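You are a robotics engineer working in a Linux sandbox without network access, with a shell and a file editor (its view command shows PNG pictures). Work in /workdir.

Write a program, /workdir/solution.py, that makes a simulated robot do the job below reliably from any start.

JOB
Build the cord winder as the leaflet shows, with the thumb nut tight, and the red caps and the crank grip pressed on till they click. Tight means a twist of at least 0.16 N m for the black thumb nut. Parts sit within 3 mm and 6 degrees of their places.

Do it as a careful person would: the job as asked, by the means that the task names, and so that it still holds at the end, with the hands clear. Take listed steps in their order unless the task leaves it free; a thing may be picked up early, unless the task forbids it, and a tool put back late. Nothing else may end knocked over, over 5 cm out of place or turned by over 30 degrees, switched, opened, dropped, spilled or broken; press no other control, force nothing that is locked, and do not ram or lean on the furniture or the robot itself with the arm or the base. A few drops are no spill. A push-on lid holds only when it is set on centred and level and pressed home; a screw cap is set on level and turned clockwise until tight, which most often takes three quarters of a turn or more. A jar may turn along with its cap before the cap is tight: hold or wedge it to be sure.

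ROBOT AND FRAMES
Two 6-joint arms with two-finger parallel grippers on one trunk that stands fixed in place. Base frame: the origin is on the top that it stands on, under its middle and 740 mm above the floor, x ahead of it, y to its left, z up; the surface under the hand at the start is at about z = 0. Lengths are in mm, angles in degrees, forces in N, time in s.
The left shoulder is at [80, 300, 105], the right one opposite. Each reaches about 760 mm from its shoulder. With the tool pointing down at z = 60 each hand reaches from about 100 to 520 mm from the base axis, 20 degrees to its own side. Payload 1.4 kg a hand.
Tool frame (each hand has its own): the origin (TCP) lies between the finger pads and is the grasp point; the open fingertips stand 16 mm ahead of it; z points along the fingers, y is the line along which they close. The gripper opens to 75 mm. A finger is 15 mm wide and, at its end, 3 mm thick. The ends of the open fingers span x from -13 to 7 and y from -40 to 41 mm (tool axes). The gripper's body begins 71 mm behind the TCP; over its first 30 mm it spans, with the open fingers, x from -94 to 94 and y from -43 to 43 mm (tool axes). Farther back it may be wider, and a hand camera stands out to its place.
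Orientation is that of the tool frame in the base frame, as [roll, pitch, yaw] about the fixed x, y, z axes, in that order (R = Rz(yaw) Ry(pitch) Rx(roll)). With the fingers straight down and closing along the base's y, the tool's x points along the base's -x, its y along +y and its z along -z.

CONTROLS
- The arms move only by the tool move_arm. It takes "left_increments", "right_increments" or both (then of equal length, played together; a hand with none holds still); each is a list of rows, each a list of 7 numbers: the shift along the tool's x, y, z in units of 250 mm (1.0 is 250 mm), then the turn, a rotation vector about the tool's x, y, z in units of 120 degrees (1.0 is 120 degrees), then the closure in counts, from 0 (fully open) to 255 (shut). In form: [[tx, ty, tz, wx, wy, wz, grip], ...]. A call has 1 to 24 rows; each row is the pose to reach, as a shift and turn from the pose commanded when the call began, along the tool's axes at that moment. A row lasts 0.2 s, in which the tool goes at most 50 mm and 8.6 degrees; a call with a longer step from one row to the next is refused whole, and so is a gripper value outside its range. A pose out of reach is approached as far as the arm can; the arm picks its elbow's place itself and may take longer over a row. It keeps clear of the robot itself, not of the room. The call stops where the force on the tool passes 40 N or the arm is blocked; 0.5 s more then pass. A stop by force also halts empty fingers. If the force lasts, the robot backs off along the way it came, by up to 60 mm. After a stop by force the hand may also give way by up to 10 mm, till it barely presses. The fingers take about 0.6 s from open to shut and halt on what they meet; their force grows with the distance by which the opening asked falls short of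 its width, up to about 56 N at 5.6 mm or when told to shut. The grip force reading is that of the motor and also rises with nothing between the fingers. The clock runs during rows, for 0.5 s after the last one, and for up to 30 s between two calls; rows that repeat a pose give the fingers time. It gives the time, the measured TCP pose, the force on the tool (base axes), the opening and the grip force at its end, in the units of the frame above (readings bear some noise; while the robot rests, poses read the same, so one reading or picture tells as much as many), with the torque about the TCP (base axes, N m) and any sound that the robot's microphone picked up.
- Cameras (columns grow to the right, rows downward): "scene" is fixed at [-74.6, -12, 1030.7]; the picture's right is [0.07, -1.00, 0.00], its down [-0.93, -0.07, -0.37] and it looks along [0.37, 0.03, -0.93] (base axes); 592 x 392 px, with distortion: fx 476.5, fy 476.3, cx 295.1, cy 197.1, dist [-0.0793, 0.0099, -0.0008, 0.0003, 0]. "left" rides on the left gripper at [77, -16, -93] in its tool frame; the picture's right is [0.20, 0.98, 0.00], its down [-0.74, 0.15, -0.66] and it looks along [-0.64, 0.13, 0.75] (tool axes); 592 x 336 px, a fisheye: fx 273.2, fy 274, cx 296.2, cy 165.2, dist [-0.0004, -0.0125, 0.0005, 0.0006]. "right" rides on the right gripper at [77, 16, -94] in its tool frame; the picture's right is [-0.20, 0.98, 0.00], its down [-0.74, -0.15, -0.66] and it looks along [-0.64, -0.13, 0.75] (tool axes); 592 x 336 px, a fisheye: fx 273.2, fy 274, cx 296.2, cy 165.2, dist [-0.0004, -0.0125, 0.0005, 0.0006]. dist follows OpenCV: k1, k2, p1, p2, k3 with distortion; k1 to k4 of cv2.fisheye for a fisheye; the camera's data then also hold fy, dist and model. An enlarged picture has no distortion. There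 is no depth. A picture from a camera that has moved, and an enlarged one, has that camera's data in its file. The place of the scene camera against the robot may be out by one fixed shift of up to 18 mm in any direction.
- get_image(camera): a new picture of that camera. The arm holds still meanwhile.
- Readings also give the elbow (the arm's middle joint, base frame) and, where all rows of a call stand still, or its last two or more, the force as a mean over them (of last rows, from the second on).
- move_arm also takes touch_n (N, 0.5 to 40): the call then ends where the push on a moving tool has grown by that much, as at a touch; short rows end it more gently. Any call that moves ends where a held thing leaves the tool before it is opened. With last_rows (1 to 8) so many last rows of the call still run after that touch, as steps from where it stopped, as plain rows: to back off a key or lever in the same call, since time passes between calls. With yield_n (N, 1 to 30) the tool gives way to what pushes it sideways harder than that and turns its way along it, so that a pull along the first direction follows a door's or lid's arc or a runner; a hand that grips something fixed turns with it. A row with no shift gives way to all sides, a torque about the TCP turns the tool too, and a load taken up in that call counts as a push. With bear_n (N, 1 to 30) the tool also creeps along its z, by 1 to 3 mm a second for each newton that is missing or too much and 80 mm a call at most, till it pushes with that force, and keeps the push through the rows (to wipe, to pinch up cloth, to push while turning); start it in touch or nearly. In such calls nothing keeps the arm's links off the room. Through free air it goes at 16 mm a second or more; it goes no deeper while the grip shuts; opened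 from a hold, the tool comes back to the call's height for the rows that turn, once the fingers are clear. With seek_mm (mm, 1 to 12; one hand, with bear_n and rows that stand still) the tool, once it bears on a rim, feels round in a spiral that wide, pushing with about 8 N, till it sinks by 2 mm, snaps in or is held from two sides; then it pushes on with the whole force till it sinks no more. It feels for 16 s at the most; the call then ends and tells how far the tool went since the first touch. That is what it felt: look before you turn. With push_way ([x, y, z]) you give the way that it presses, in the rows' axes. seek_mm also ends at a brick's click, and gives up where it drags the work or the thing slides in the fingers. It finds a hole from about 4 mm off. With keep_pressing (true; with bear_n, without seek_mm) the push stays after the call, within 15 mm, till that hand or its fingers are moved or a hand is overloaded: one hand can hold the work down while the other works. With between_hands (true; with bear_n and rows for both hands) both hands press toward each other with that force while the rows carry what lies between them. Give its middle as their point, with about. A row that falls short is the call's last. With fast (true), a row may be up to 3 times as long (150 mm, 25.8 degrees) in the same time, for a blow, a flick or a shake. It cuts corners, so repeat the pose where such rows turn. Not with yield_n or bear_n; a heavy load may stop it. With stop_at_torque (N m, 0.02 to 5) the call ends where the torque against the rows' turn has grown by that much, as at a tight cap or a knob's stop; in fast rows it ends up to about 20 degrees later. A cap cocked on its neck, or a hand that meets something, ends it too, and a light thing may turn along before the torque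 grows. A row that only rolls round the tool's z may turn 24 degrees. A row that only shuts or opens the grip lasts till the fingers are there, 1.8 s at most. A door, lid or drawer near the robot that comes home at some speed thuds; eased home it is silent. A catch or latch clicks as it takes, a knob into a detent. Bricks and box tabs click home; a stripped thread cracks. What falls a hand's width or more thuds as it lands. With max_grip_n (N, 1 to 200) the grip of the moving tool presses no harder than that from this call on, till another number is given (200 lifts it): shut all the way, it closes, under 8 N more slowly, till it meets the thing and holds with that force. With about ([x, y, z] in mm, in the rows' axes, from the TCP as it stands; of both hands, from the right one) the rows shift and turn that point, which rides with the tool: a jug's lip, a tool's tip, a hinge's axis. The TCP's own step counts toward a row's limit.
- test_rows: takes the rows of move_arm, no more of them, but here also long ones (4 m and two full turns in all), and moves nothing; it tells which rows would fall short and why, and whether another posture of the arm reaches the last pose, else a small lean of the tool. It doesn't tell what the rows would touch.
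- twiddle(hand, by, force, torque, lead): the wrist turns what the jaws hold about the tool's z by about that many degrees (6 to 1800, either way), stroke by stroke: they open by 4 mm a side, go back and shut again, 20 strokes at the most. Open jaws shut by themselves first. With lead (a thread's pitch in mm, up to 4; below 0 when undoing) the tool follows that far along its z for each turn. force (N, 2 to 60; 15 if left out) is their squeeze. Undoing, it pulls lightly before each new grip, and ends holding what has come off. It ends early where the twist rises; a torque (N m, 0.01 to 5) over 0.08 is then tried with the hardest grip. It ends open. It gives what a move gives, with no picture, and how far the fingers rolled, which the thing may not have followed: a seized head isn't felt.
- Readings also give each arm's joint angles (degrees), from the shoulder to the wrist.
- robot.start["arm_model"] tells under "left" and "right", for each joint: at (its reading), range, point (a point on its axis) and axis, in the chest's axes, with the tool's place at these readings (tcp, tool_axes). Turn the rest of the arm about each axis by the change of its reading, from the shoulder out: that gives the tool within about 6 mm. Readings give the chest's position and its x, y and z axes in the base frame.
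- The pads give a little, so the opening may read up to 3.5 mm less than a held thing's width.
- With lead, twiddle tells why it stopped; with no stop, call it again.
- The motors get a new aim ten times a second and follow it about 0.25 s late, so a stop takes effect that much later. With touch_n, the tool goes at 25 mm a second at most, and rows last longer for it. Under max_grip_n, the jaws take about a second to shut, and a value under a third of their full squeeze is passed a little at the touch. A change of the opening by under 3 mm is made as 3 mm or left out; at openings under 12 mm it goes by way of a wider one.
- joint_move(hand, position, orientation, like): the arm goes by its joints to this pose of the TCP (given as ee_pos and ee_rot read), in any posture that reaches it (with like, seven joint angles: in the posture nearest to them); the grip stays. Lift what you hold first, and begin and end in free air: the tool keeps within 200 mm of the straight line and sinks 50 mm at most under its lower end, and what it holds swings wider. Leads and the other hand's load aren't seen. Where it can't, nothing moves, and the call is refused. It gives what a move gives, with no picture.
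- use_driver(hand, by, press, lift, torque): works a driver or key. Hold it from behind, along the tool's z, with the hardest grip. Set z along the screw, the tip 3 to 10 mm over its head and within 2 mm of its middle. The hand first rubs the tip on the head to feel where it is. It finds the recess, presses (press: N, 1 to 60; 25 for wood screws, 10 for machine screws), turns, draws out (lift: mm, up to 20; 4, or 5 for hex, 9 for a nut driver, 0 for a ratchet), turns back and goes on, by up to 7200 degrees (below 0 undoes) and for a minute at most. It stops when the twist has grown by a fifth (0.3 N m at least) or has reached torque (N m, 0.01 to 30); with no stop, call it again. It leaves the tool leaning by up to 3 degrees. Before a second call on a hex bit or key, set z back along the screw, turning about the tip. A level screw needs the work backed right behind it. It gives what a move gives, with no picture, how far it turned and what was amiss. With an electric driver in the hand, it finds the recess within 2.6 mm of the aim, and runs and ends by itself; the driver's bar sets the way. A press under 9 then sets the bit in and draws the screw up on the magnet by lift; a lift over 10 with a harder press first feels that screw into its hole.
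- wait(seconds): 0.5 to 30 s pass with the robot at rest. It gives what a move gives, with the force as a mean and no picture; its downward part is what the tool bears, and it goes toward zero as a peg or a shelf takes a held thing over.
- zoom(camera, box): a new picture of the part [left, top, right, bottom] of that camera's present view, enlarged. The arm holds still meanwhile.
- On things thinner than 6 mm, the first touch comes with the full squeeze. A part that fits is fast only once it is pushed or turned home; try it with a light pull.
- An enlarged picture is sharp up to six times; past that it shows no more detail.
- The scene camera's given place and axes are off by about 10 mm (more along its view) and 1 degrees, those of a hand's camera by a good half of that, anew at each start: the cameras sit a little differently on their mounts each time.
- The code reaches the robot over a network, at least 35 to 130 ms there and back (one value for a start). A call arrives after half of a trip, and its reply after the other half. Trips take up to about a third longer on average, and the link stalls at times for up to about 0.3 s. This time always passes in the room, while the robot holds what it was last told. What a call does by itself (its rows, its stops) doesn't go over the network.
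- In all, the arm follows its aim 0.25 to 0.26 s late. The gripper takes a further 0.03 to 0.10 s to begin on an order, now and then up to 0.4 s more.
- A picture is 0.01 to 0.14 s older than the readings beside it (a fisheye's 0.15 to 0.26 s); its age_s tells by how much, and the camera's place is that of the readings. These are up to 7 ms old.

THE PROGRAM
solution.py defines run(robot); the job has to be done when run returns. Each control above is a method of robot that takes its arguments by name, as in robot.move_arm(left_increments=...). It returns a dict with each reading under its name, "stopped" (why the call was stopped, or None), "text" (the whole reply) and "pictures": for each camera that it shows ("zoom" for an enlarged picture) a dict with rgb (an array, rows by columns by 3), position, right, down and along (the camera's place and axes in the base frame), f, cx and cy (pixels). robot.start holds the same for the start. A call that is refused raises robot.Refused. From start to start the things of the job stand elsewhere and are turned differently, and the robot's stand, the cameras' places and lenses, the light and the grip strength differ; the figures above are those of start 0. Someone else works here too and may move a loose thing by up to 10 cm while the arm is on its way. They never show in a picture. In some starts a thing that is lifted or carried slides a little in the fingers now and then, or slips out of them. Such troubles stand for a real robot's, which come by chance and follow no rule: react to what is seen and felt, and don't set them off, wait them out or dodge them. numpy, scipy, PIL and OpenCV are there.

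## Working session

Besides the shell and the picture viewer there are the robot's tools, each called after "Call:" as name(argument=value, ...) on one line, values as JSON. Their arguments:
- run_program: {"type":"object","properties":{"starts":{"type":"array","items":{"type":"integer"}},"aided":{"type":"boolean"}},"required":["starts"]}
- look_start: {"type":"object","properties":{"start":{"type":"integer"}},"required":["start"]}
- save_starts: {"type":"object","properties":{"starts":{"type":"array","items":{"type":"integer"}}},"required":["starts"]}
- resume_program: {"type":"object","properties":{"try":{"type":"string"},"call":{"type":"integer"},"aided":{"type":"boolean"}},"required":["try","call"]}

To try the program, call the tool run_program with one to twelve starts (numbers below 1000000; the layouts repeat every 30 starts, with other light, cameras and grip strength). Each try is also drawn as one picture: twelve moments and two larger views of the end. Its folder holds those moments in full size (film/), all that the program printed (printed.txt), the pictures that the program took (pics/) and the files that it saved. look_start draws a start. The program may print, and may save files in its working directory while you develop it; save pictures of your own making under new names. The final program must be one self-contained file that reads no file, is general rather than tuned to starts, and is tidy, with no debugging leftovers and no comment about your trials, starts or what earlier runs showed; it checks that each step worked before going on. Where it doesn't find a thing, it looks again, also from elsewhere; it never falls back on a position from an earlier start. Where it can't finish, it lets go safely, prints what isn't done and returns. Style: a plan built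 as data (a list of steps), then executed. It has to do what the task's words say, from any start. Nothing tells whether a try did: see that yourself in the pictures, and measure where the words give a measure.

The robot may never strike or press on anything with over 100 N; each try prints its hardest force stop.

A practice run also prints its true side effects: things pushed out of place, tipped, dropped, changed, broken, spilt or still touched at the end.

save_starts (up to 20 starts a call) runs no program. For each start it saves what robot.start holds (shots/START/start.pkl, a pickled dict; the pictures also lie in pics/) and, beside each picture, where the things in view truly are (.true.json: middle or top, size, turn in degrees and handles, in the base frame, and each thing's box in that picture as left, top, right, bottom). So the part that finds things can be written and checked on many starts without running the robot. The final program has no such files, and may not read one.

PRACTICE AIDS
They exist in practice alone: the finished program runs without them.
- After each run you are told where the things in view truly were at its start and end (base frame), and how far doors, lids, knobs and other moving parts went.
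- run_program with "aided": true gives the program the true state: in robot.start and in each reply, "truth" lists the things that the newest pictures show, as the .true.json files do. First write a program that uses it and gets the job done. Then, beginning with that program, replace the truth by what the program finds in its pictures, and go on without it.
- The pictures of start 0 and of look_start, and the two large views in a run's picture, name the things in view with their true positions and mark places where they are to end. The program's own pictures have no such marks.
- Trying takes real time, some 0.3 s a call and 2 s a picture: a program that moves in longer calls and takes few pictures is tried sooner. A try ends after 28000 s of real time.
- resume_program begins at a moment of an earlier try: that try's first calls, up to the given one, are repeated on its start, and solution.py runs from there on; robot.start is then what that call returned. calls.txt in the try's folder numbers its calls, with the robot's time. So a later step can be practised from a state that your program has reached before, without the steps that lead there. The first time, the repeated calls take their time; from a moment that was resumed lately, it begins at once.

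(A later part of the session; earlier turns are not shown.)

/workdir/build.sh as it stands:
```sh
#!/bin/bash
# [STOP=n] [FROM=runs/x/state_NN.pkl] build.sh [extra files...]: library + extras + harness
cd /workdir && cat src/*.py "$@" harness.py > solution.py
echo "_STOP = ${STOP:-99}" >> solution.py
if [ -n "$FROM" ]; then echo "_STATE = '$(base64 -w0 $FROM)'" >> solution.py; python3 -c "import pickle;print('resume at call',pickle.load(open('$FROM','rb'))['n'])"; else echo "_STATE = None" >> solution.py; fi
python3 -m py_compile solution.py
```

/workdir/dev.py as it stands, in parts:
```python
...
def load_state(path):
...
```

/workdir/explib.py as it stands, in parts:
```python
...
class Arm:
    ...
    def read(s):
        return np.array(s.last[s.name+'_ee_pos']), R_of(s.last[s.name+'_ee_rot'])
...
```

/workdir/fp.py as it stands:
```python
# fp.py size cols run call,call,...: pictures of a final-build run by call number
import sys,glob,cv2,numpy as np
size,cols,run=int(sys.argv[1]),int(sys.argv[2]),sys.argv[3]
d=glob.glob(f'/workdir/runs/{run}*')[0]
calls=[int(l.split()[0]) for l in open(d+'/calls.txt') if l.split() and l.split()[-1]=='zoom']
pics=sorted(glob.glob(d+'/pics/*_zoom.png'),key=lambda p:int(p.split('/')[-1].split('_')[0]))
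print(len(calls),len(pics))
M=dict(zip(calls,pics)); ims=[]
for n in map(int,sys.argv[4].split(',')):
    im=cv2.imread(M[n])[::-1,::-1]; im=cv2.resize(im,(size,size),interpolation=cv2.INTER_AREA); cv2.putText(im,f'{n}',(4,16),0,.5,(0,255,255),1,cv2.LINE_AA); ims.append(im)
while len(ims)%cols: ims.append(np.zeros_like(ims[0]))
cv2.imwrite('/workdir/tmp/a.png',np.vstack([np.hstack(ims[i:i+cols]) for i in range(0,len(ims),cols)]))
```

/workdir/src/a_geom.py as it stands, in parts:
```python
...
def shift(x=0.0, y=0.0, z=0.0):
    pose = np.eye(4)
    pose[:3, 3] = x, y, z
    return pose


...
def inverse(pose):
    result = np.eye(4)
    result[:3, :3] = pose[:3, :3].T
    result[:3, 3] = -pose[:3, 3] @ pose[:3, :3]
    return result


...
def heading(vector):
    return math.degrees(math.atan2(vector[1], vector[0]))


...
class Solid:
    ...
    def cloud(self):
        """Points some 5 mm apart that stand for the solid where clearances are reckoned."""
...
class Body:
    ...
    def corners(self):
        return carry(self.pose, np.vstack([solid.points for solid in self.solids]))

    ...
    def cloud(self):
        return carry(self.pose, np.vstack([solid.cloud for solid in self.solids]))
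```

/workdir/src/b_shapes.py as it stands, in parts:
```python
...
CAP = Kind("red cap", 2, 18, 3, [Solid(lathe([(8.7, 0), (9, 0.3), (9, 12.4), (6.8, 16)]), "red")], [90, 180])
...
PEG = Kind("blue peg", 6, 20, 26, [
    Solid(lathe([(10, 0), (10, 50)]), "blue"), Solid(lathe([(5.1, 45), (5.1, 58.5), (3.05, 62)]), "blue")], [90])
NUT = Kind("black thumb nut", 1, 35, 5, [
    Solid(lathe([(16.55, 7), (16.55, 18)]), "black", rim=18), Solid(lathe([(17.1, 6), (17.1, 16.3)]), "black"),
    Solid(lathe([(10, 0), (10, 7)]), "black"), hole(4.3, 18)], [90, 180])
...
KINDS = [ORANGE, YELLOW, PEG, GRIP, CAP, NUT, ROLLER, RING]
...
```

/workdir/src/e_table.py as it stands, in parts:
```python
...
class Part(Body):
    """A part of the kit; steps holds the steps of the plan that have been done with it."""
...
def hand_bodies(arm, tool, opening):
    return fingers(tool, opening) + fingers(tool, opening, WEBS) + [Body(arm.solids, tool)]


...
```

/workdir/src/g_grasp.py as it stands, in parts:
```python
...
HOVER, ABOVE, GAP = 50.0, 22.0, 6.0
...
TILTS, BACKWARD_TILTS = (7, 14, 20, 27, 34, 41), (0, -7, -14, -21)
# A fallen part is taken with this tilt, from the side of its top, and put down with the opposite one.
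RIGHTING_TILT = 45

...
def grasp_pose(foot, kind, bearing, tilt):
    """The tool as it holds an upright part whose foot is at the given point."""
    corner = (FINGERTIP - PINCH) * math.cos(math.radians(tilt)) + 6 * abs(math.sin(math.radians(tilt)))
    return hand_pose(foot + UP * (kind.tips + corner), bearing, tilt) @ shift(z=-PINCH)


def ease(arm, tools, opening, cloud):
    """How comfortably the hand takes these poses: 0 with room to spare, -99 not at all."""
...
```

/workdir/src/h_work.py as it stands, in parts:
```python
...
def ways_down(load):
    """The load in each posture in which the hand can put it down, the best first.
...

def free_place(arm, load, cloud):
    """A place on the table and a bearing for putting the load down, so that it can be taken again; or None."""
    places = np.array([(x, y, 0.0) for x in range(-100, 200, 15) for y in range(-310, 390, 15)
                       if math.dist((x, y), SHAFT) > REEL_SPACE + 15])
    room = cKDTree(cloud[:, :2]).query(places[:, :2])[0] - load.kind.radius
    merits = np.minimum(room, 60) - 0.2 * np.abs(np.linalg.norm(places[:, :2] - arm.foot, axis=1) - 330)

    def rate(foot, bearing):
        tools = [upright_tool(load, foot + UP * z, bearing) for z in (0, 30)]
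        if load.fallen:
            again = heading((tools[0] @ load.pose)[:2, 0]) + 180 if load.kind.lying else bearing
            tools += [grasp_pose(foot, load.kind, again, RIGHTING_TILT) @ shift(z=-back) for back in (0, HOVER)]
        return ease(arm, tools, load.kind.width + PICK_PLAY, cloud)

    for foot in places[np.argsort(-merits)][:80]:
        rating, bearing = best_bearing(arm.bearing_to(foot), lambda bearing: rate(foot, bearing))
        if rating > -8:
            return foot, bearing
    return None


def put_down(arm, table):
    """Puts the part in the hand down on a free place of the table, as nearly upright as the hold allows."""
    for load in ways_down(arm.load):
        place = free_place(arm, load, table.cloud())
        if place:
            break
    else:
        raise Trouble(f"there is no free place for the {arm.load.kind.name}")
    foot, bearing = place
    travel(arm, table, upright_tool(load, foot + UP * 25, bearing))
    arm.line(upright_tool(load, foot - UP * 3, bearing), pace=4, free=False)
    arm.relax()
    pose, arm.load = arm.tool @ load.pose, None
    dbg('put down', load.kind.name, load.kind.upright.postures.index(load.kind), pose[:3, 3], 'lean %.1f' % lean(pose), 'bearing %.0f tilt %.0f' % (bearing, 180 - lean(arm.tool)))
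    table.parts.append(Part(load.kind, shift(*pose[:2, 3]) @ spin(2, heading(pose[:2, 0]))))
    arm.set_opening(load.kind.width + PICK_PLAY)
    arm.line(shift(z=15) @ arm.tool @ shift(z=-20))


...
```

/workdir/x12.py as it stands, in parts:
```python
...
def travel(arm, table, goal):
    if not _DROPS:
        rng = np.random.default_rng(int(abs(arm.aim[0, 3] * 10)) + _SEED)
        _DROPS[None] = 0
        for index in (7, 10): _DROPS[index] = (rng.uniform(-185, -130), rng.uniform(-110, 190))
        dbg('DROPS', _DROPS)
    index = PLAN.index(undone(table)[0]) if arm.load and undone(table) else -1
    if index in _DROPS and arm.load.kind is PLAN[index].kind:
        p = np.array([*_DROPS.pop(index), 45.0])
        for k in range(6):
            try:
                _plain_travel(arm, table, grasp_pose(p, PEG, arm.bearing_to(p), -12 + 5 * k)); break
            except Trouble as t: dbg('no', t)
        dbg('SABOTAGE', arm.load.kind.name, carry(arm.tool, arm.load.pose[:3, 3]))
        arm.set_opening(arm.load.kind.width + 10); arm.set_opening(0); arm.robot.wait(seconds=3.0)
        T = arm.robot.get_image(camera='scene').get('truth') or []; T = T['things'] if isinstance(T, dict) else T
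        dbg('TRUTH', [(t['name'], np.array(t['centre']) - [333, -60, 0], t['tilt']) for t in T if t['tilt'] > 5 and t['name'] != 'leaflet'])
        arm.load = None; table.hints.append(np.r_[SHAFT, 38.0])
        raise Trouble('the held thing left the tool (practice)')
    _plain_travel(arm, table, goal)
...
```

```bash
cd /workdir && cat > t34.py <<'E'
from dev import *
from multiprocessing import Pool
def job(a):
    path,ai,ki,pi,tilt,flip=a
    arms,table=load_state(path); arm=arms[ai]; kind=KINDS[ki].postures[pi]
    tool=grasp_pose(np.zeros(3),kind,flip,tilt)
    load=Part(kind.upright,inverse(tool)@kind.turn)
    out=[]; t=time.time()
    for w in ways_down(load):
        p=free_place(arm,w,table.cloud())
        out.append((kind.upright.postures.index(w.kind),p is not None))
        if p: break
    return path[-28:],arm.name,kind.name,pi,tilt,flip,out,round(time.time()-t,1)
J=[]
for path in ['runs/065_start301/state_10.pkl','runs/065_start304/state_00.pkl']:
  for ai in (0,1):
    for ki,k in enumerate(KINDS):
      for pi,p in enumerate(k.postures):
        for tilt in ((45,) if pi else ())+(41,20,0,-21):
          for flip in ((180,0) if p.lying and tilt!=45 else (180,)):
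            J.append((path,ai,ki,pi,tilt,flip))
with Pool(os.cpu_count()) as P: R=P.map(job,J,1)
bad=[r for r in R if not r[6] or not r[6][-1][1]]
print(len(R),len(bad),os.cpu_count())
for r in bad: print(r)
E
time OMP_NUM_THREADS=1 OPENBLAS_NUM_THREADS=1 python3 t34.py
```

```text
348 41 2
('ns/065_start301/state_10.pkl', 'left', 'blue peg', 1, 41, 0, [(1, False)], 0.4)
('ns/065_start301/state_10.pkl', 'left', 'blue peg', 1, 20, 180, [(1, False)], 12.3)
('ns/065_start301/state_10.pkl', 'left', 'blue peg', 1, 20, 0, [(1, False)], 1.9)
('ns/065_start301/state_10.pkl', 'left', 'blue peg', 1, 0, 180, [(1, False)], 12.2)
('ns/065_start301/state_10.pkl', 'left', 'blue peg', 1, 0, 0, [(1, False)], 1.8)
('ns/065_start301/state_10.pkl', 'left', 'blue peg', 1, -21, 180, [(1, False)], 5.1)
('ns/065_start301/state_10.pkl', 'left', 'blue peg', 1, -21, 0, [(1, False)], 1.9)
('ns/065_start301/state_10.pkl', 'left', 'green crank grip', 1, 41, 0, [(1, False)], 0.4)
('ns/065_start301/state_10.pkl', 'left', 'green crank grip', 1, 20, 180, [(1, False)], 12.7)
('ns/065_start301/state_10.pkl', 'left', 'green crank grip', 1, 20, 0, [(1, False)], 1.9)
('ns/065_start301/state_10.pkl', 'left', 'green crank grip', 1, 0, 180, [(1, False)], 12.7)
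('ns/065_start301/state_10.pkl', 'left', 'green crank grip', 1, 0, 0, [(1, False)], 1.9)
('ns/065_start301/state_10.pkl', 'left', 'green crank grip', 1, -21, 180, [(1, False)], 5.2)
('ns/065_start301/state_10.pkl', 'left', 'green crank grip', 1, -21, 0, [(1, False)], 1.9)
('ns/065_start301/state_10.pkl', 'left', 'red cap', 1, 41, 0, [(1, False), (2, False)], 3.4)
('ns/065_start301/state_10.pkl', 'left', 'red cap', 1, 20, 180, [(1, False)], 13.2)
('ns/065_start301/state_10.pkl', 'left', 'red cap', 1, 20, 0, [(1, False)], 2.0)
('ns/065_start301/state_10.pkl', 'left', 'red cap', 1, 0, 180, [(1, False)], 13.2)
('ns/065_start301/state_10.pkl', 'left', 'red cap', 1, 0, 0, [(1, False)], 2.0)
('ns/065_start301/state_10.pkl', 'left', 'red cap', 1, -21, 180, [(1, False)], 5.6)
('ns/065_start301/state_10.pkl', 'left', 'red cap', 1, -21, 0, [(1, False)], 2.1)
('ns/065_start301/state_10.pkl', 'left', 'red cap', 2, 45, 180, [(1, False), (2, False)], 16.7)
('ns/065_start301/state_10.pkl', 'left', 'red cap', 2, 41, 180, [(1, False), (2, False)], 16.1)
('ns/065_start301/state_10.pkl', 'left', 'red cap', 2, 20, 180, [(2, False)], 13.4)
('ns/065_start301/state_10.pkl', 'left', 'red cap', 2, 0, 180, [(2, False)], 13.4)
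('ns/065_start301/state_10.pkl', 'left', 'red cap', 2, -21, 180, [(2, False)], 5.6)
('ns/065_start301/state_10.pkl', 'left', 'black thumb nut', 1, 41, 0, [(1, False), (2, False)], 4.4)
('ns/065_start301/state_10.pkl', 'left', 'black thumb nut', 2, 41, 180, [(1, False), (2, False)], 14.0)
('ns/065_start301/state_10.pkl', 'left', 'black thumb nut', 2, 20, 180, [(2, False)], 12.8)
('ns/065_start301/state_10.pkl', 'left', 'black thumb nut', 2, 0, 180, [(2, False)], 13.4)
('ns/065_start301/state_10.pkl', 'left', 'black thumb nut', 2, -21, 180, [(2, False)], 5.7)
('ns/065_start301/state_10.pkl', 'left', 'grey roller', 1, 41, 0, [(1, False)], 0.4)
('ns/065_start301/state_10.pkl', 'right', 'blue peg', 1, 41, 0, [(1, False)], 0.4)
('ns/065_start301/state_10.pkl', 'right', 'green crank grip', 1, 41, 0, [(1, False)], 0.4)
('ns/065_start301/state_10.pkl', 'right', 'grey roller', 1, 41, 0, [(1, False)], 0.4)
('ns/065_start304/state_00.pkl', 'left', 'blue peg', 1, 41, 0, [(1, False)], 0.4)
('ns/065_start304/state_00.pkl', 'left', 'green crank grip', 1, 41, 0, [(1, False)], 0.4)
('ns/065_start304/state_00.pkl', 'left', 'grey roller', 1, 41, 0, [(1, False)], 0.4)
('ns/065_start304/state_00.pkl', 'right', 'blue peg', 1, 41, 0, [(1, False)], 0.4)
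('ns/065_start304/state_00.pkl', 'right', 'green crank grip', 1, 41, 0, [(1, False)], 0.4)
('ns/065_start304/state_00.pkl', 'right', 'grey roller', 1, 41, 0, [(1, False)], 0.4)
real	2m7.582s
user	4m13.202s
sys	0m0.149s
```

```bash
cd /workdir && cat > t35.py <<'E'
from dev import *
for path in ['runs/065_start301/state_10.pkl','runs/065_start304/state_00.pkl']:
  arms,table=load_state(path)
  for arm in arms:
    print(arm.name)
    for r in range(280,561,40):
        foot=np.r_[arm.foot+[r,0],0]
        print(r,[round(ease(arm,[grasp_pose(foot,PEG.postures[1],sw,45)@shift(z=-b) for b in (0,HOVER)],33,np.empty((0,3)))) for sw in range(-120,121,20)])
E
python3 t35.py
```

```text
left
280 [-99, -99, -99, -99, -99, -99, -99, -99, -99, -99, -99, -99, -99]
320 [-99, -99, -99, -99, -99, -99, -99, -99, -99, -99, -99, -99, -99]
360 [-99, -99, -99, -99, -99, -99, -99, -99, -99, -99, -99, -99, -99]
400 [-99, -99, -99, -99, -99, -99, -99, -99, -99, -99, -99, -99, -99]
440 [-99, -99, -99, -99, -99, -99, -99, -99, -99, -99, -99, -99, -99]
480 [-99, -99, -99, -99, -99, -99, -99, -99, -99, -99, -99, -99, -99]
520 [-99, -99, -99, -99, -99, -99, -99, -99, -99, -99, -99, -99, -99]
560 [-99, -99, -99, -99, -99, -99, -99, -99, -99, -99, -99, -99, -99]
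right
280 [-99, -99, 0, 0, 0, 0, 0, 0, 0, 0, -99, -99, -99]
320 [-99, -99, 0, 0, 0, 0, 0, 0, 0, 0, -99, -99, -99]
360 [-99, -99, 0, 0, 0, 0, 0, 0, 0, 0, -1, -99, -99]
400 [-99, -99, 0, 0, 0, 0, 0, 0, 0, 0, 0, -99, -99]
440 [-99, -99, 0, 0, 0, 0, 0, 0, 0, 0, 0, -99, -99]
480 [-99, -99, -99, 0, 0, 0, 0, 0, 0, 0, -99, -99, -99]
520 [-99, -99, -99, -1, -1, -1, -1, -1, -1, -1, -99, -99, -99]
560 [-99, -99, -99, -3, -3, -3, -3, -3, -3, -3, -99, -99, -99]
left
280 [-99, -99, -99, 0, 0, 0, 0, 0, 0, 0, -99, -99, -99]
320 [-99, -99, -1, 0, 0, 0, 0, 0, 0, 0, -1, -99, -99]
360 [-99, -99, 0, 0, 0, 0, 0, 0, 0, 0, 0, -99, -99]
400 [-99, -99, 0, 0, 0, 0, 0, 0, 0, 0, 0, -99, -99]
440 [-99, -99, 0, 0, 0, 0, 0, 0, 0, 0, 0, -99, -99]
480 [-99, -99, -99, 0, 0, 0, 0, 0, 0, 0, -2, -99, -99]
520 [-99, -99, -99, -1, -1, -1, -1, -1, -1, -1, -99, -99, -99]
560 [-99, -99, -99, -3, -3, -3, -3, -3, -3, -3, -99, -99, -99]
right
280 [-99, -99, -99, 0, 0, 0, 0, 0, 0, 0, -2, -99, -99]
320 [-99, -99, -1, 0, 0, 0, 0, 0, 0, 0, 0, -99, -99]
360 [-99, -99, 0, 0, 0, 0, 0, 0, 0, 0, 0, -99, -99]
400 [-99, -99, 0, 0, 0, 0, 0, 0, 0, 0, 0, -99, -99]
440 [-99, -99, 0, 0, 0, 0, 0, 0, 0, 0, 0, -99, -99]
480 [-99, -99, -99, 0, 0, 0, 0, 0, 0, 0, -99, -99, -99]
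520 [-99, -99, -99, -1, -1, -1, -1, -1, -1, -1, -99, -99, -99]
560 [-99, -99, -99, -3, -3, -3, -3, -3, -3, -3, -99, -99, -99]
```

```bash
cd /workdir && cat > t36.py <<'E'
from dev import *
rows=[]
for path in sorted(glob.glob('runs/*/state_00.pkl'))[-70:]:
  try: arms,table=load_state(path)
  except Exception as e: continue
  for arm in arms:
    rows.append([[min(b.corners()[:,2].min() for b in hand_bodies(arm,grasp_pose(np.zeros(3),k,0,t),33)[2:]) for t in (45,43,42,41)] for k in (PEG.postures[1],CAP.postures[1],CAP.postures[2],NUT.postures[2])])
rows=np.array(rows); print(len(rows))
for q in (0,5,25,50,100): print(q,np.percentile(rows,q,axis=0).ravel())
E
python3 t36.py; grep -n RIGHTING src/*.py
```

```text
140
0 [ 1.47  5.91  8.13 10.35  0.47  4.91  7.13  9.35  0.47  4.91  7.13  9.35  0.48  4.92  7.14  9.36]
5 [ 5.87 10.32 12.36 14.48  4.87  9.32 11.36 13.48  4.87  9.32 11.36 13.48  4.88  9.33 11.37 13.49]
25 [ 9.27 13.85 15.83 18.02  8.27 12.85 14.83 17.02  8.27 12.85 14.83 17.02  8.28 12.86 14.84 17.03]
50 [11.21 15.58 17.75 19.96 10.21 14.58 16.75 18.96 10.21 14.58 16.75 18.96 10.22 14.59 16.76 18.97]
100 [18.66 23.52 25.94 28.36 17.66 22.52 24.94 27.36 17.66 22.52 24.94 27.36 17.67 22.53 24.95 27.37]
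src/g_grasp.py:12:RIGHTING_TILT = 45
src/g_grasp.py:84:        along = heading(part.pose[:2, 0]) + np.array([180] if tilt == RIGHTING_TILT else [180, 0])
src/g_grasp.py:118:        return [] if step else [(RIGHTING_TILT, 0)] + costs
src/h_work.py:178:            tools += [grasp_pose(foot, load.kind, again, RIGHTING_TILT) @ shift(z=-back) for back in (0, HOVER)]
```

```bash
cd /workdir && python3 - <<'E'
p='src/g_grasp.py'; s=open(p).read()
s=s.replace('''# A fallen part is taken with this tilt, from the side of its top, and put down with the opposite one.
RIGHTING_TILT = 45''','''# A fallen part is taken with such a tilt, from the side of its top, and put down with the opposite one.
RIGHTING_TILTS = (45, 42)''')
s=s.replace("[180] if tilt == RIGHTING_TILT else","[180] if tilt in RIGHTING_TILTS else")
s=s.replace("return [] if step else [(RIGHTING_TILT, 0)] + costs","return [] if step else list(zip(RIGHTING_TILTS, (0, 2))) + costs")
open(p,'w').write(s)
p='src/h_work.py'; s=open(p).read()
s=s.replace('''def free_place(arm, load, cloud):
    """A place on the table and a bearing for putting the load down, so that it can be taken again; or None."""''','''def free_place(arm, load, righting, cloud):
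    """A place and a bearing for putting the load down, if wanted so that it can be righted there; or None."""''')
s=s.replace('''        if load.fallen:
            again = heading((tools[0] @ load.pose)[:2, 0]) + 180 if load.kind.lying else bearing
            tools += [grasp_pose(foot, load.kind, again, RIGHTING_TILT) @ shift(z=-back) for back in (0, HOVER)]''','''        if righting:
            again = heading((tools[0] @ load.pose)[:2, 0]) + 180 if load.kind.lying else bearing
            tools += [grasp_pose(foot, load.kind, again, min(RIGHTING_TILTS)) @ shift(z=-back) for back in (0, HOVER)]''')
s=s.replace('''    for load in ways_down(arm.load):
        place = free_place(arm, load, table.cloud())''','''    loads = list(ways_down(arm.load))
    for load, righting in [(load, load.fallen) for load in loads] + [(load, False) for load in loads if load.fallen]:
        place = free_place(arm, load, righting, table.cloud())''')
open(p,'w').write(s)
p='t34.py'; s=open(p).read()
s=s.replace('''    for w in ways_down(load):
        p=free_place(arm,w,table.cloud())
        out.append((kind.upright.postures.index(w.kind),p is not None))''','''    loads=list(ways_down(load))
    for w,r in [(load, load.fallen) for load in loads] + [(load, False) for load in loads if load.fallen]:
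        p=free_place(arm,w,r,table.cloud())
        out.append((kind.upright.postures.index(w.kind),p is not None))''').replace("((45,) if pi","((45,42) if pi").replace("tilt!=45","tilt<42")
open(p,'w').write(s)
E
diff -r old/src_v12 src; time OMP_NUM_THREADS=1 OPENBLAS_NUM_THREADS=1 python3 t34.py
```

```text
diff -r old/src_v12/f_survey.py src/f_survey.py
151a152,153
> # A part that has rolled away may also lie between the plate and the robot.
> STRAY_LOOKOUTS = LOOKOUTS + [(-150, 130, 5)]
174,175c176,177
< def lookouts(arm):
<     return [(np.array([x, y if arm.side > 0 else MIRROR_Y - y, 0]), tilt) for x, y, tilt in LOOKOUTS]
---
> def lookouts(arm, places):
>     return [(np.array([x, y if arm.side > 0 else MIRROR_Y - y, 0]), tilt) for x, y, tilt in places]
180c182
<     for point, tilt in lookouts(arm):
---
>     for point, tilt in lookouts(arm, LOOKOUTS):
192c194,195
<     looks += [(arm, point, swing, tilt) for swing in (0, 30) for arm in near_first for point, tilt in lookouts(arm)]
---
>     looks += [(arm, point, swing, tilt)
>               for swing in (0, 30) for arm in near_first for point, tilt in lookouts(arm, STRAY_LOOKOUTS)]
diff -r old/src_v12/g_grasp.py src/g_grasp.py
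11,12c11,12
< # A fallen part is taken with this tilt, from the side of its top, and put down with the opposite one.
< RIGHTING_TILT = 45
---
> # A fallen part is taken with such a tilt, from the side of its top, and put down with the opposite one.
> RIGHTING_TILTS = (45, 42)
84c84
<         along = heading(part.pose[:2, 0]) + np.array([180] if tilt == RIGHTING_TILT else [180, 0])
---
>         along = heading(part.pose[:2, 0]) + np.array([180] if tilt in RIGHTING_TILTS else [180, 0])
118c118
<         return [] if step else [(RIGHTING_TILT, 0)] + costs
---
>         return [] if step else list(zip(RIGHTING_TILTS, (0, 2))) + costs
diff -r old/src_v12/h_work.py src/h_work.py
167,168c167,168
< def free_place(arm, load, cloud):
<     """A place on the table and a bearing for putting the load down, so that it can be taken again; or None."""
---
> def free_place(arm, load, righting, cloud):
>     """A place and a bearing for putting the load down, if wanted so that it can be righted there; or None."""
176c176
<         if load.fallen:
---
>         if righting:
178c178
<             tools += [grasp_pose(foot, load.kind, again, RIGHTING_TILT) @ shift(z=-back) for back in (0, HOVER)]
---
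>             tools += [grasp_pose(foot, load.kind, again, min(RIGHTING_TILTS)) @ shift(z=-back) for back in (0, HOVER)]
190,191c190,192
<     for load in ways_down(arm.load):
<         place = free_place(arm, load, table.cloud())
---
>     loads = list(ways_down(arm.load))
>     for load, righting in [(load, load.fallen) for load in loads] + [(load, False) for load in loads if load.fallen]:
>         place = free_place(arm, load, righting, table.cloud())
376 0 2
real	0m15.841s
user	0m30.711s
sys	0m0.166s
```

```bash
cd /workdir && awk '$NF=="zoom"{printf "%s(%s) ",$1,$2}' runs/064_start373/calls.txt | fold -w 200 | tail -12; head -3 runs/064_start373/calls.txt
```

```text
416.7) 333(424.3) 335(426.8) 337(429.1) 339(431.4) 344(438.5) 347(442.6) 356(455.4) 363(463.6) 365(466.3) 367(469.1) 370(473.4) 379(486.2) 384(492.6) 388(502.0) 391(505.1) 394(509.1) 397(512.0) 400(51
4.6) 403(517.2) 406(520.0) 410(525.5) 413(528.0) 416(530.6) 419(533.3) 423(539.3) 426(541.9) 429(544.5) 432(547.5) 436(554.4) 439(556.9) 442(559.7) 445(562.5) 449(568.1) 452(571.2) 455(575.1) 458(578.
0) 461(580.5) 464(583.1) 467(585.9) 471(591.1) 474(593.7) 477(596.3) 480(599.0) 484(605.1) 487(607.6) 490(610.2) 493(613.2) 497(620.0) 500(622.6) 503(625.4) 506(628.4) 510(634.2) 513(637.2) 516(641.1)
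 519(644.1) 522(646.6) 525(649.2) 528(652.0) 532(657.2) 535(659.8) 538(662.4) 541(665.1) 545(671.1) 548(673.7) 551(676.2) 554(679.2) 558(686.1) 561(688.7) 564(691.4) 567(694.1) 571(700.0) 574(702.9) 5
77(706.8) 580(709.6) 583(712.2) 586(714.8) 589(717.5) 593(722.7) 596(725.2) 599(727.8) 602(730.6) 606(736.6) 609(739.1) 612(741.7) 615(744.7) 619(752.2) 622(755.5) 625(758.9) 628(761.8) 632(767.5) 635
(770.4) 638(774.4) 641(777.2) 644(779.7) 647(782.3) 650(785.1) 654(790.3) 657(792.9) 660(795.5) 663(798.2) 667(804.2) 670(806.8) 673(809.4) 676(812.4) 680(819.2) 683(821.8) 686(824.6) 689(827.6) 693(8
33.2) 696(836.1) 699(840.1) 702(842.9) 705(845.5) 708(848.0) 711(850.9) 715(856.1) 718(858.7) 721(861.3) 724(864.0) 728(870.1) 731(872.6) 734(875.2) 737(878.2) 741(885.0) 744(887.6) 747(890.4) 750(893
.3) 754(899.0) 757(901.9) 760(905.9) 763(908.6) 766(911.2) 769(913.8) 772(916.6) 776(921.8) 779(924.4) 782(927.0) 785(929.7) 789(935.8) 792(938.4) 795(941.0) 798(944.0) 802(951.6) 805(954.8) 808(958.3
) 811(961.1) 815(966.8) 818(969.7) 821(973.6) 824(976.4) 827(979.0) 830(981.6) 833(984.4) 837(989.6) 840(992.1) 843(994.7) 846(997.5) 850(1003.5) 853(1006.1) 856(1008.6) 859(1011.6) 863(1019.3) 866(10
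22.6) 869(1026.1) 872(1029.1) 876(1034.8) 879(1037.7) 882(1041.7) 885(1044.5) 888(1047.0) 891(1049.6) 894(1052.4) 898(1057.6) 901(1060.2) 904(1063.0) 907(1065.9) 911(1072.0) 914(1074.7) 917(1077.3) 92
0(1080.3) 924(1087.9) 927(1091.2) 930(1094.8) 933(1097.8) 937(1103.4) 940(1106.3) 943(1110.3) 946(1113.1) 949(1115.7) 952(1118.3) 955(1121.0) 959(1126.3) 962(1128.9) 965(1131.4) 968(1134.2) 972(1140.2
) 975(1142.8) 978(1145.3) 981(1148.3) 985(1155.2) 988(1157.8) 991(1160.6) 994(1163.3) 1 1.6 s move_arm
2 2.6 s move_arm
3 2.6 s zoom
```

```bash
cd /workdir && python3 fp.py 380 4 064_start373 333,335,337,339,344,347,356,363,365,367,370,379 && sed -n 330,372p runs/064_start373/calls.txt | tr '\n' ';'
```

```text
320 320
330 416.7 s zoom;331 423.1 s move_arm;332 424.3 s move_arm;333 424.3 s zoom;334 426.7 s move_arm;335 426.8 s zoom;336 429.0 s move_arm;337 429.1 s zoom;338 431.3 s move_arm;339 431.4 s zoom;340 434.0 s move_arm;341 435.1 s move_arm;342 436.9 s move_arm;343 438.4 s move_arm;344 438.5 s zoom;345 441.3 s move_arm;346 442.5 s move_arm;347 442.6 s zoom;348 444.5 s move_arm;349 445.5 s move_arm;350 446.5 s move_arm;351 447.7 s move_arm;352 448.9 s move_arm;353 450.5 s move_arm;354 454.2 s move_arm;355 455.4 s move_arm;356 455.4 s zoom;357 457.6 s move_arm;358 458.6 s move_arm;359 459.6 s move_arm;360 460.8 s move_arm;361 461.9 s move_arm;362 463.5 s move_arm;363 463.6 s zoom;364 466.2 s move_arm;365 466.3 s zoom;366 469.0 s move_arm;367 469.1 s zoom;368 471.7 s move_arm;369 473.3 s move_arm;370 473.4 s zoom;371 475.4 s move_arm;372 476.4 s move_arm;
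```

View /workdir/tmp/a.png

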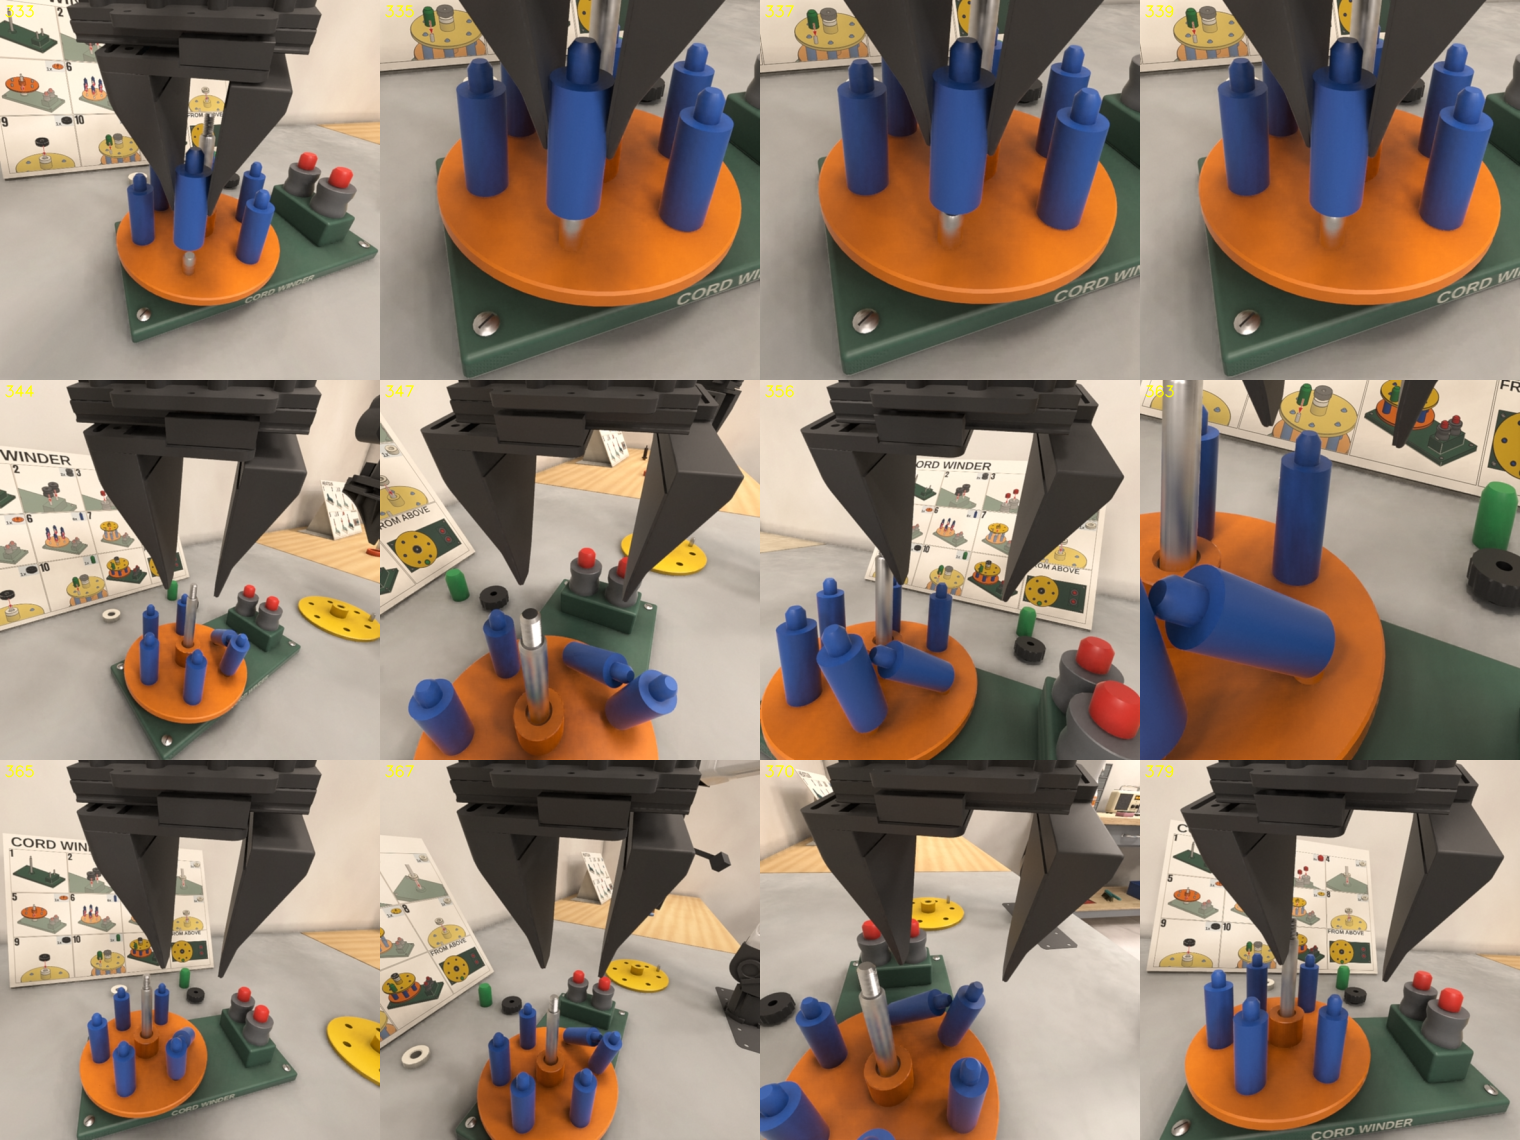

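```bash
cd /workdir && (cat x12.py; echo 'RIGHTING_TILTS = (42,)'; ) | sed 's/rng.uniform(-185, -130), rng.uniform(-110, 190)/rng.uniform(-175, -125), rng.uniform(-60, 260)/' > x13.py && STOP=13 ./build.sh x13.py
```

```text
(no output)
```

Call:
run_program(starts=[301,309,310,311,312,314], aided=true)

```text
start 301: the program ran to its end; ended at 621 s after 475 calls; force stops 0; side effects: none; picture: runs/066_start301/film.png
truly, at the start (base frame, mm): orange disc middle [265.0, 194.0, 16.0], turned -121.0 degrees; yellow disc middle [295.0, -356.0, 14.0], turned -118.0 degrees; white ring middle [453.0, 38.0, 5.0], turned -93.0 degrees; white ring middle [487.0, -32.0, 5.0], turned -94.0 degrees; blue peg middle [434.0, 299.0, 31.0], turned -120.0 degrees; blue peg middle [445.0, 181.0, 31.0], turned -87.0 degrees; blue peg middle [451.0, 97.0, 31.0], turned -126.0 degrees; blue peg middle [408.0, 223.0, 31.0], turned -111.0 degrees; blue peg middle [402.0, 137.0, 31.0], turned -61.0 degrees; blue peg middle [498.0, 124.0, 31.0], turned -111.0 degrees; grey roller middle [466.0, -229.0, 15.0], turned -112.0 degrees; grey roller middle [466.0, -291.0, 15.0], turned -100.0 degrees; black thumb nut middle [452.0, -87.0, 9.0], turned -75.0 degrees; green crank grip middle [426.0, -172.0, 20.0], turned -86.0 degrees; red cap middle [466.0, -176.0, 8.0], turned -117.0 degrees; red cap middle [525.0, -324.0, 8.0], turned -124.0 degrees
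truly, at the end (base frame, mm): orange disc middle [332.0, -5.0, 46.0], turned -149.0 degrees; yellow disc middle [295.0, -356.0, 14.0], turned -118.0 degrees; white ring middle [333.0, -5.0, 25.0], turned -83.0 degrees; white ring middle [487.0, -32.0, 5.0], turned -94.0 degrees; blue peg middle [333.0, -57.0, 69.0], turned 179.0 degrees; blue peg middle [288.0, -32.0, 69.0], turned -122.0 degrees; blue peg middle [287.0, 20.0, 69.0], turned 25.0 degrees; blue peg middle [378.0, -30.0, 69.0], turned -103.0 degrees; blue peg middle [377.0, 22.0, 69.0], turned -105.0 degrees; blue peg middle [331.0, 47.0, 69.0], turned -130.0 degrees; grey roller middle [312.0, -145.0, 61.0], turned -110.0 degrees; grey roller middle [354.0, -145.0, 61.0], turned -75.0 degrees; black thumb nut middle [452.0, -87.0, 9.0], turned -75.0 degrees; green crank grip middle [426.0, -172.0, 20.0], turned -86.0 degrees; red cap middle [354.0, -145.0, 85.0], turned -107.0 degrees; red cap middle [312.0, -145.0, 85.0], turned -91.0 degrees
orange disc: the left arm was stopped: stopped in row 5 (left hand): the held thing left the tool; the commanded pose is now the measured one
orange disc: the left arm was stopped: stopped in row 4 (left hand): the held thing left the tool; the commanded pose is now the measured one
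blue peg 2: the held thing left the tool (practice)
blue peg 5: the held thing left the tool (practice)
blue peg 6: the blue peg had to be moved to get a good hold of it

start 309: the program ran to its end; ended at 492 s after 368 calls; force stops 0; side effects: none; picture: runs/066_start309/film.png
truly, at the start (base frame, mm): orange disc middle [261.0, 163.0, 16.0], turned -83.0 degrees; yellow disc middle [237.0, -284.0, 14.0], turned -96.0 degrees; white ring middle [462.0, 89.0, 5.0], turned -81.0 degrees; white ring middle [480.0, -39.0, 5.0], turned -106.0 degrees; blue peg middle [379.0, 230.0, 31.0], turned -68.0 degrees; blue peg middle [515.0, 86.0, 31.0], turned -108.0 degrees; blue peg middle [416.0, 147.0, 31.0], turned -57.0 degrees; blue peg middle [516.0, 297.0, 31.0], turned -86.0 degrees; blue peg middle [434.0, 229.0, 31.0], turned -123.0 degrees; blue peg middle [532.0, 149.0, 31.0], turned -71.0 degrees; grey roller middle [441.0, -237.0, 15.0], turned -95.0 degrees; grey roller middle [382.0, -246.0, 15.0], turned -101.0 degrees; black thumb nut middle [466.0, -96.0, 9.0], turned -69.0 degrees; green crank grip middle [530.0, -68.0, 20.0], turned -104.0 degrees; red cap middle [391.0, -320.0, 8.0], turned -84.0 degrees; red cap middle [509.0, -301.0, 8.0], turned -80.0 degrees
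truly, at the end (base frame, mm): orange disc middle [333.0, -5.0, 46.0], turned -92.0 degrees; yellow disc middle [237.0, -284.0, 14.0], turned -96.0 degrees; white ring middle [333.0, -5.0, 25.0], turned -99.0 degrees; white ring middle [480.0, -39.0, 5.0], turned -106.0 degrees; blue peg middle [377.0, -32.0, 69.0], turned -62.0 degrees; blue peg middle [256.0, 32.0, 10.0], turned -2.0 degrees; blue peg middle [331.0, -56.0, 69.0], turned -56.0 degrees; blue peg middle [378.0, 20.0, 69.0], turned -156.0 degrees; blue peg middle [160.0, -20.0, 10.0], turned 23.0 degrees; blue peg middle [287.0, -29.0, 69.0], turned -107.0 degrees; grey roller middle [312.0, -145.0, 61.0], turned -93.0 degrees; grey roller middle [354.0, -145.0, 61.0], turned -84.0 degrees; black thumb nut middle [466.0, -96.0, 9.0], turned -69.0 degrees; green crank grip middle [530.0, -68.0, 20.0], turned -104.0 degrees; red cap middle [354.0, -145.0, 85.0], turned -46.0 degrees; red cap middle [312.0, -145.0, 85.0], turned -48.0 degrees
red cap 1: the red cap isn't where it was
blue peg 2: the held thing left the tool (practice)
blue peg 5: the held thing left the tool (practice)
blue peg 5: the blue peg has been moved
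blue peg 5: no hand can take the blue peg where it seems to be
blue peg 5: no hand can take the blue peg where it seems to be
blue peg 5: no hand can take the blue peg where it seems to be
blue peg 5: no hand can take the blue peg where it seems to be
blue peg 5: no hand can take the blue peg where it seems to be
blue peg 5: no hand can take the blue peg where it seems to be
blue peg 5: no hand can take the blue peg where it seems to be
blue peg 5: no hand can take the blue peg where it seems to be
Not done: blue peg 5, blue peg 6, all pegs upright, yellow disc, upper white ring, thumb nut on the shaft, thumb nut tight, green crank grip, crank to the front

start 310: the program ran to its end; ended at 696 s after 511 calls; force stops 0; side effects: none; picture: runs/066_start310/film.png
truly, at the start (base frame, mm): orange disc middle [289.0, 231.0, 16.0], turned -86.0 degrees; yellow disc middle [285.0, -308.0, 14.0], turned -115.0 degrees; white ring middle [491.0, 70.0, 5.0], turned -101.0 degrees; white ring middle [432.0, 59.0, 5.0], turned -90.0 degrees; blue peg middle [547.0, 222.0, 31.0], turned -81.0 degrees; blue peg middle [445.0, 221.0, 31.0], turned -116.0 degrees; blue peg middle [402.0, 185.0, 31.0], turned -123.0 degrees; blue peg middle [485.0, 230.0, 31.0], turned -94.0 degrees; blue peg middle [424.0, 128.0, 31.0], turned -116.0 degrees; blue peg middle [382.0, 110.0, 31.0], turned -80.0 degrees; grey roller middle [507.0, -174.0, 15.0], turned -67.0 degrees; grey roller middle [437.0, -284.0, 15.0], turned -110.0 degrees; black thumb nut middle [493.0, -76.0, 9.0], turned -78.0 degrees; green crank grip middle [423.0, -209.0, 20.0], turned -99.0 degrees; red cap middle [491.0, -233.0, 8.0], turned -89.0 degrees; red cap middle [571.0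, -333.0, 8.0], turned -63.0 degrees
truly, at the end (base frame, mm): orange disc middle [333.0, -5.0, 46.0], turned -92.0 degrees; yellow disc middle [285.0, -308.0, 14.0], turned -115.0 degrees; white ring middle [491.0, 70.0, 5.0], turned -101.0 degrees; white ring middle [333.0, -5.0, 25.0], turned -114.0 degrees; blue peg middle [288.0, 23.0, 69.0], turned -62.0 degrees; blue peg middle [331.0, -57.0, 69.0], turned -130.0 degrees; blue peg middle [334.0, 47.0, 69.0], turned 92.0 degrees; blue peg middle [286.0, -29.0, 69.0], turned -143.0 degrees; blue peg middle [378.0, 20.0, 69.0], turned -164.0 degrees; blue peg middle [377.0, -32.0, 69.0], turned -57.0 degrees; grey roller middle [312.0, -145.0, 61.0], turned -71.0 degrees; grey roller middle [354.0, -145.0, 61.0], turned -84.0 degrees; black thumb nut middle [493.0, -76.0, 9.0], turned -78.0 degrees; green crank grip middle [423.0, -209.0, 20.0], turned -99.0 degrees; red cap middle [354.0, -145.0, 85.0], turned -71.0 degrees; red cap middle [312.0, -145.0, 85.0], turned -19.0 degrees
red cap 2: the red cap isn't where it was
blue peg 2: the held thing left the tool (practice)
blue peg 5: the held thing left the tool (practice)
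blue peg 5: the blue peg had to be moved to get a good hold of it
blue peg 5: the blue peg isn't where it was
blue peg 5: the blue peg had to be moved to get a good hold of it
blue peg 5: the blue peg had to be moved to get a good hold of it
blue peg 6: the blue peg had to be moved to get a good hold of it
blue peg 6: the blue peg had to be moved to get a good hold of it

start 311: the program ran to its end; ended at 1617 s after 1289 calls; force stops 0; side effects: none; picture: runs/066_start311/film.png
truly, at the start (base frame, mm): orange disc middle [262.0, 203.0, 16.0], turned -103.0 degrees; yellow disc middle [272.0, -289.0, 14.0], turned -89.0 degrees; white ring middle [384.0, 133.0, 5.0], turned -91.0 degrees; white ring middle [462.0, 6.0, 5.0], turned -106.0 degrees; blue peg middle [459.0, 241.0, 31.0], turned -114.0 degrees; blue peg middle [417.0, 248.0, 31.0], turned -121.0 degrees; blue peg middle [510.0, 85.0, 31.0], turned -105.0 degrees; blue peg middle [434.0, 186.0, 31.0], turned -70.0 degrees; blue peg middle [516.0, 169.0, 31.0], turned -92.0 degrees; blue peg middle [463.0, 133.0, 31.0], turned -123.0 degrees; grey roller middle [460.0, -230.0, 15.0], turned -94.0 degrees; grey roller middle [395.0, -279.0, 15.0], turned -102.0 degrees; black thumb nut middle [437.0, -112.0, 9.0], turned -87.0 degrees; green crank grip middle [487.0, -167.0, 20.0], turned -82.0 degrees; red cap middle [532.0, -244.0, 8.0], turned -94.0 degrees; red cap middle [584.0, -259.0, 8.0], turned -122.0 degrees
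truly, at the end (base frame, mm): orange disc middle [332.0, -5.0, 46.0], turned -153.0 degrees; yellow disc middle [272.0, -289.0, 14.0], turned -89.0 degrees; white ring middle [384.0, 133.0, 5.0], turned -91.0 degrees; white ring middle [333.0, -5.0, 25.0], turned -125.0 degrees; blue peg middle [330.0, -57.0, 69.0], turned -130.0 degrees; blue peg middle [376.0, -33.0, 69.0], turned -122.0 degrees; blue peg middle [75.0, -173.0, 10.0], turned 40.0 degrees; blue peg middle [335.0, 47.0, 69.0], turned -53.0 degrees; blue peg middle [286.0, -29.0, 69.0], turned -130.0 degrees; blue peg middle [378.0, 19.0, 69.0], turned -173.0 degrees; grey roller middle [312.0, -145.0, 61.0], turned -125.0 degrees; grey roller middle [354.0, -145.0, 61.0], turned -79.0 degrees; black thumb nut middle [437.0, -112.0, 9.0], turned -87.0 degrees; green crank grip middle [487.0, -167.0, 20.0], turned -82.0 degrees; red cap middle [354.0, -145.0, 85.0], turned -74.0 degrees; red cap middle [312.0, -145.0, 85.0], turned -85.0 degrees
grey roller 2: the grey roller isn't where it was
blue peg 2: the held thing left the tool (practice)
blue peg 5: the held thing left the tool (practice)
blue peg 5: no hand can take the blue peg where it seems to be
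blue peg 5: the blue peg had to be moved to get a good hold of it
blue peg 6: no blue peg is to be found
blue peg 6: no blue peg is to be found
blue peg 6: no blue peg is to be found
blue peg 6: no blue peg is to be found
blue peg 6: no blue peg is to be found
blue peg 6: no blue peg is to be found
blue peg 6: no blue peg is to be found
blue peg 6: no blue peg is to be found
blue peg 6: no blue peg is to be found
blue peg 6: no blue peg is to be found
Not done: blue peg 6, all pegs upright, yellow disc, upper white ring, thumb nut on the shaft, thumb nut tight, green crank grip, crank to the front

start 312: the program ran to its end; ended at 554 s after 423 calls; force stops 0; side effects: none; picture: runs/066_start312/film.png
truly, at the start (base frame, mm): orange disc middle [253.0, 195.0, 16.0], turned -101.0 degrees; yellow disc middle [250.0, -352.0, 14.0], turned -122.0 degrees; white ring middle [463.0, 66.0, 5.0], turned -103.0 degrees; white ring middle [450.0, 1.0, 5.0], turned -106.0 degrees; blue peg middle [398.0, 306.0, 31.0], turned -82.0 degrees; blue peg middle [446.0, 204.0, 31.0], turned -82.0 degrees; blue peg middle [403.0, 130.0, 31.0], turned -59.0 degrees; blue peg middle [491.0, 300.0, 31.0], turned -81.0 degrees; blue peg middle [461.0, 113.0, 31.0], turned -118.0 degrees; blue peg middle [447.0, 164.0, 31.0], turned -82.0 degrees; grey roller middle [395.0, -222.0, 15.0], turned -90.0 degrees; grey roller middle [413.0, -339.0, 15.0], turned -95.0 degrees; black thumb nut middle [489.0, -119.0, 9.0], turned -98.0 degrees; green crank grip middle [498.0, -170.0, 20.0], turned -84.0 degrees; red cap middle [468.0, -304.0, 8.0], turned -126.0 degrees; red cap middle [454.0, -203.0, 8.0], turned -77.0 degrees
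truly, at the end (base frame, mm): orange disc middle [332.0, -5.0, 46.0], turned -151.0 degrees; yellow disc middle [250.0, -352.0, 14.0], turned -122.0 degrees; white ring middle [463.0, 66.0, 5.0], turned -103.0 degrees; white ring middle [333.0, -5.0, 25.0], turned -122.0 degrees; blue peg middle [377.0, -31.0, 69.0], turned -91.0 degrees; blue peg middle [332.0, -57.0, 69.0], turned -91.0 degrees; blue peg middle [288.0, 22.0, 69.0], turned 94.0 degrees; blue peg middle [287.0, -30.0, 69.0], turned -136.0 degrees; blue peg middle [333.0, 47.0, 69.0], turned 11.0 degrees; blue peg middle [378.0, 20.0, 69.0], turned -135.0 degrees; grey roller middle [354.0, -145.0, 61.0], turned -106.0 degrees; grey roller middle [312.0, -145.0, 61.0], turned -77.0 degrees; black thumb nut middle [489.0, -119.0, 9.0], turned -98.0 degrees; green crank grip middle [498.0, -170.0, 20.0], turned -84.0 degrees; red cap middle [312.0, -145.0, 85.0], turned -93.0 degrees; red cap middle [354.0, -145.0, 85.0], turned -63.0 degrees
blue peg 2: the held thing left the tool (practice)
blue peg 5: the held thing left the tool (practice)
blue peg 5: the blue peg had to be moved to get a good hold of it
blue peg 6: the blue peg had to be moved to get a good hold of it

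start 314: the program ran to its end; ended at 699 s after 518 calls; force stops 0; side effects: none; picture: runs/066_start314/film.png
truly, at the start (base frame, mm): orange disc middle [270.0, 211.0, 16.0], turned -65.0 degrees; yellow disc middle [254.0, -352.0, 14.0], turned -88.0 degrees; white ring middle [450.0, 35.0, 5.0], turned -72.0 degrees; white ring middle [445.0, -38.0, 5.0], turned -95.0 degrees; blue peg middle [457.0, 227.0, 31.0], turned -90.0 degrees; blue peg middle [403.0, 110.0, 31.0], turned -94.0 degrees; blue peg middle [500.0, 15.0, 31.0], turned -86.0 degrees; blue peg middle [501.0, 271.0, 31.0], turned -110.0 degrees; blue peg middle [460.0, 173.0, 31.0], turned -105.0 degrees; blue peg middle [449.0, 108.0, 31.0], turned -83.0 degrees; grey roller middle [522.0, -170.0, 15.0], turned -51.0 degrees; grey roller middle [423.0, -355.0, 15.0], turned -96.0 degrees; black thumb nut middle [473.0, -89.0, 9.0], turned -90.0 degrees; green crank grip middle [444.0, -196.0, 20.0], turned -109.0 degrees; red cap middle [545.0, -233.0, 8.0], turned -103.0 degrees; red cap middle [389.0, -224.0, 8.0], turned -123.0 degrees
truly, at the end (base frame, mm): orange disc middle [332.0, -5.0, 46.0], turned -89.0 degrees; yellow disc middle [254.0, -352.0, 14.0], turned -88.0 degrees; white ring middle [395.0, 305.0, 5.0], turned -37.0 degrees; white ring middle [333.0, -5.0, 25.0], turned -64.0 degrees; blue peg middle [331.0, 47.0, 69.0], turned 32.0 degrees; blue peg middle [378.0, -30.0, 69.0], turned -69.0 degrees; blue peg middle [287.0, 20.0, 69.0], turned 80.0 degrees; blue peg middle [288.0, -32.0, 69.0], turned -160.0 degrees; blue peg middle [333.0, -57.0, 69.0], turned -108.0 degrees; blue peg middle [377.0, 22.0, 69.0], turned -126.0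 degrees; grey roller middle [312.0, -145.0, 61.0], turned -54.0 degrees; grey roller middle [354.0, -145.0, 61.0], turned -58.0 degrees; black thumb nut middle [473.0, -89.0, 9.0], turned -90.0 degrees; green crank grip middle [444.0, -196.0, 20.0], turned -109.0 degrees; red cap middle [312.0, -145.0, 85.0], turned -105.0 degrees; red cap middle [354.0, -145.0, 85.0], turned -107.0 degrees
red cap 2: the red cap isn't where it was
red cap 2: the red cap can't be made out in the right hand
blue peg 2: the held thing left the tool (practice)
blue peg 5: the held thing left the tool (practice)
blue peg 5: the blue peg had to be moved to get a good hold of it
blue peg 6: the blue peg had to be moved to get a good hold of it
```

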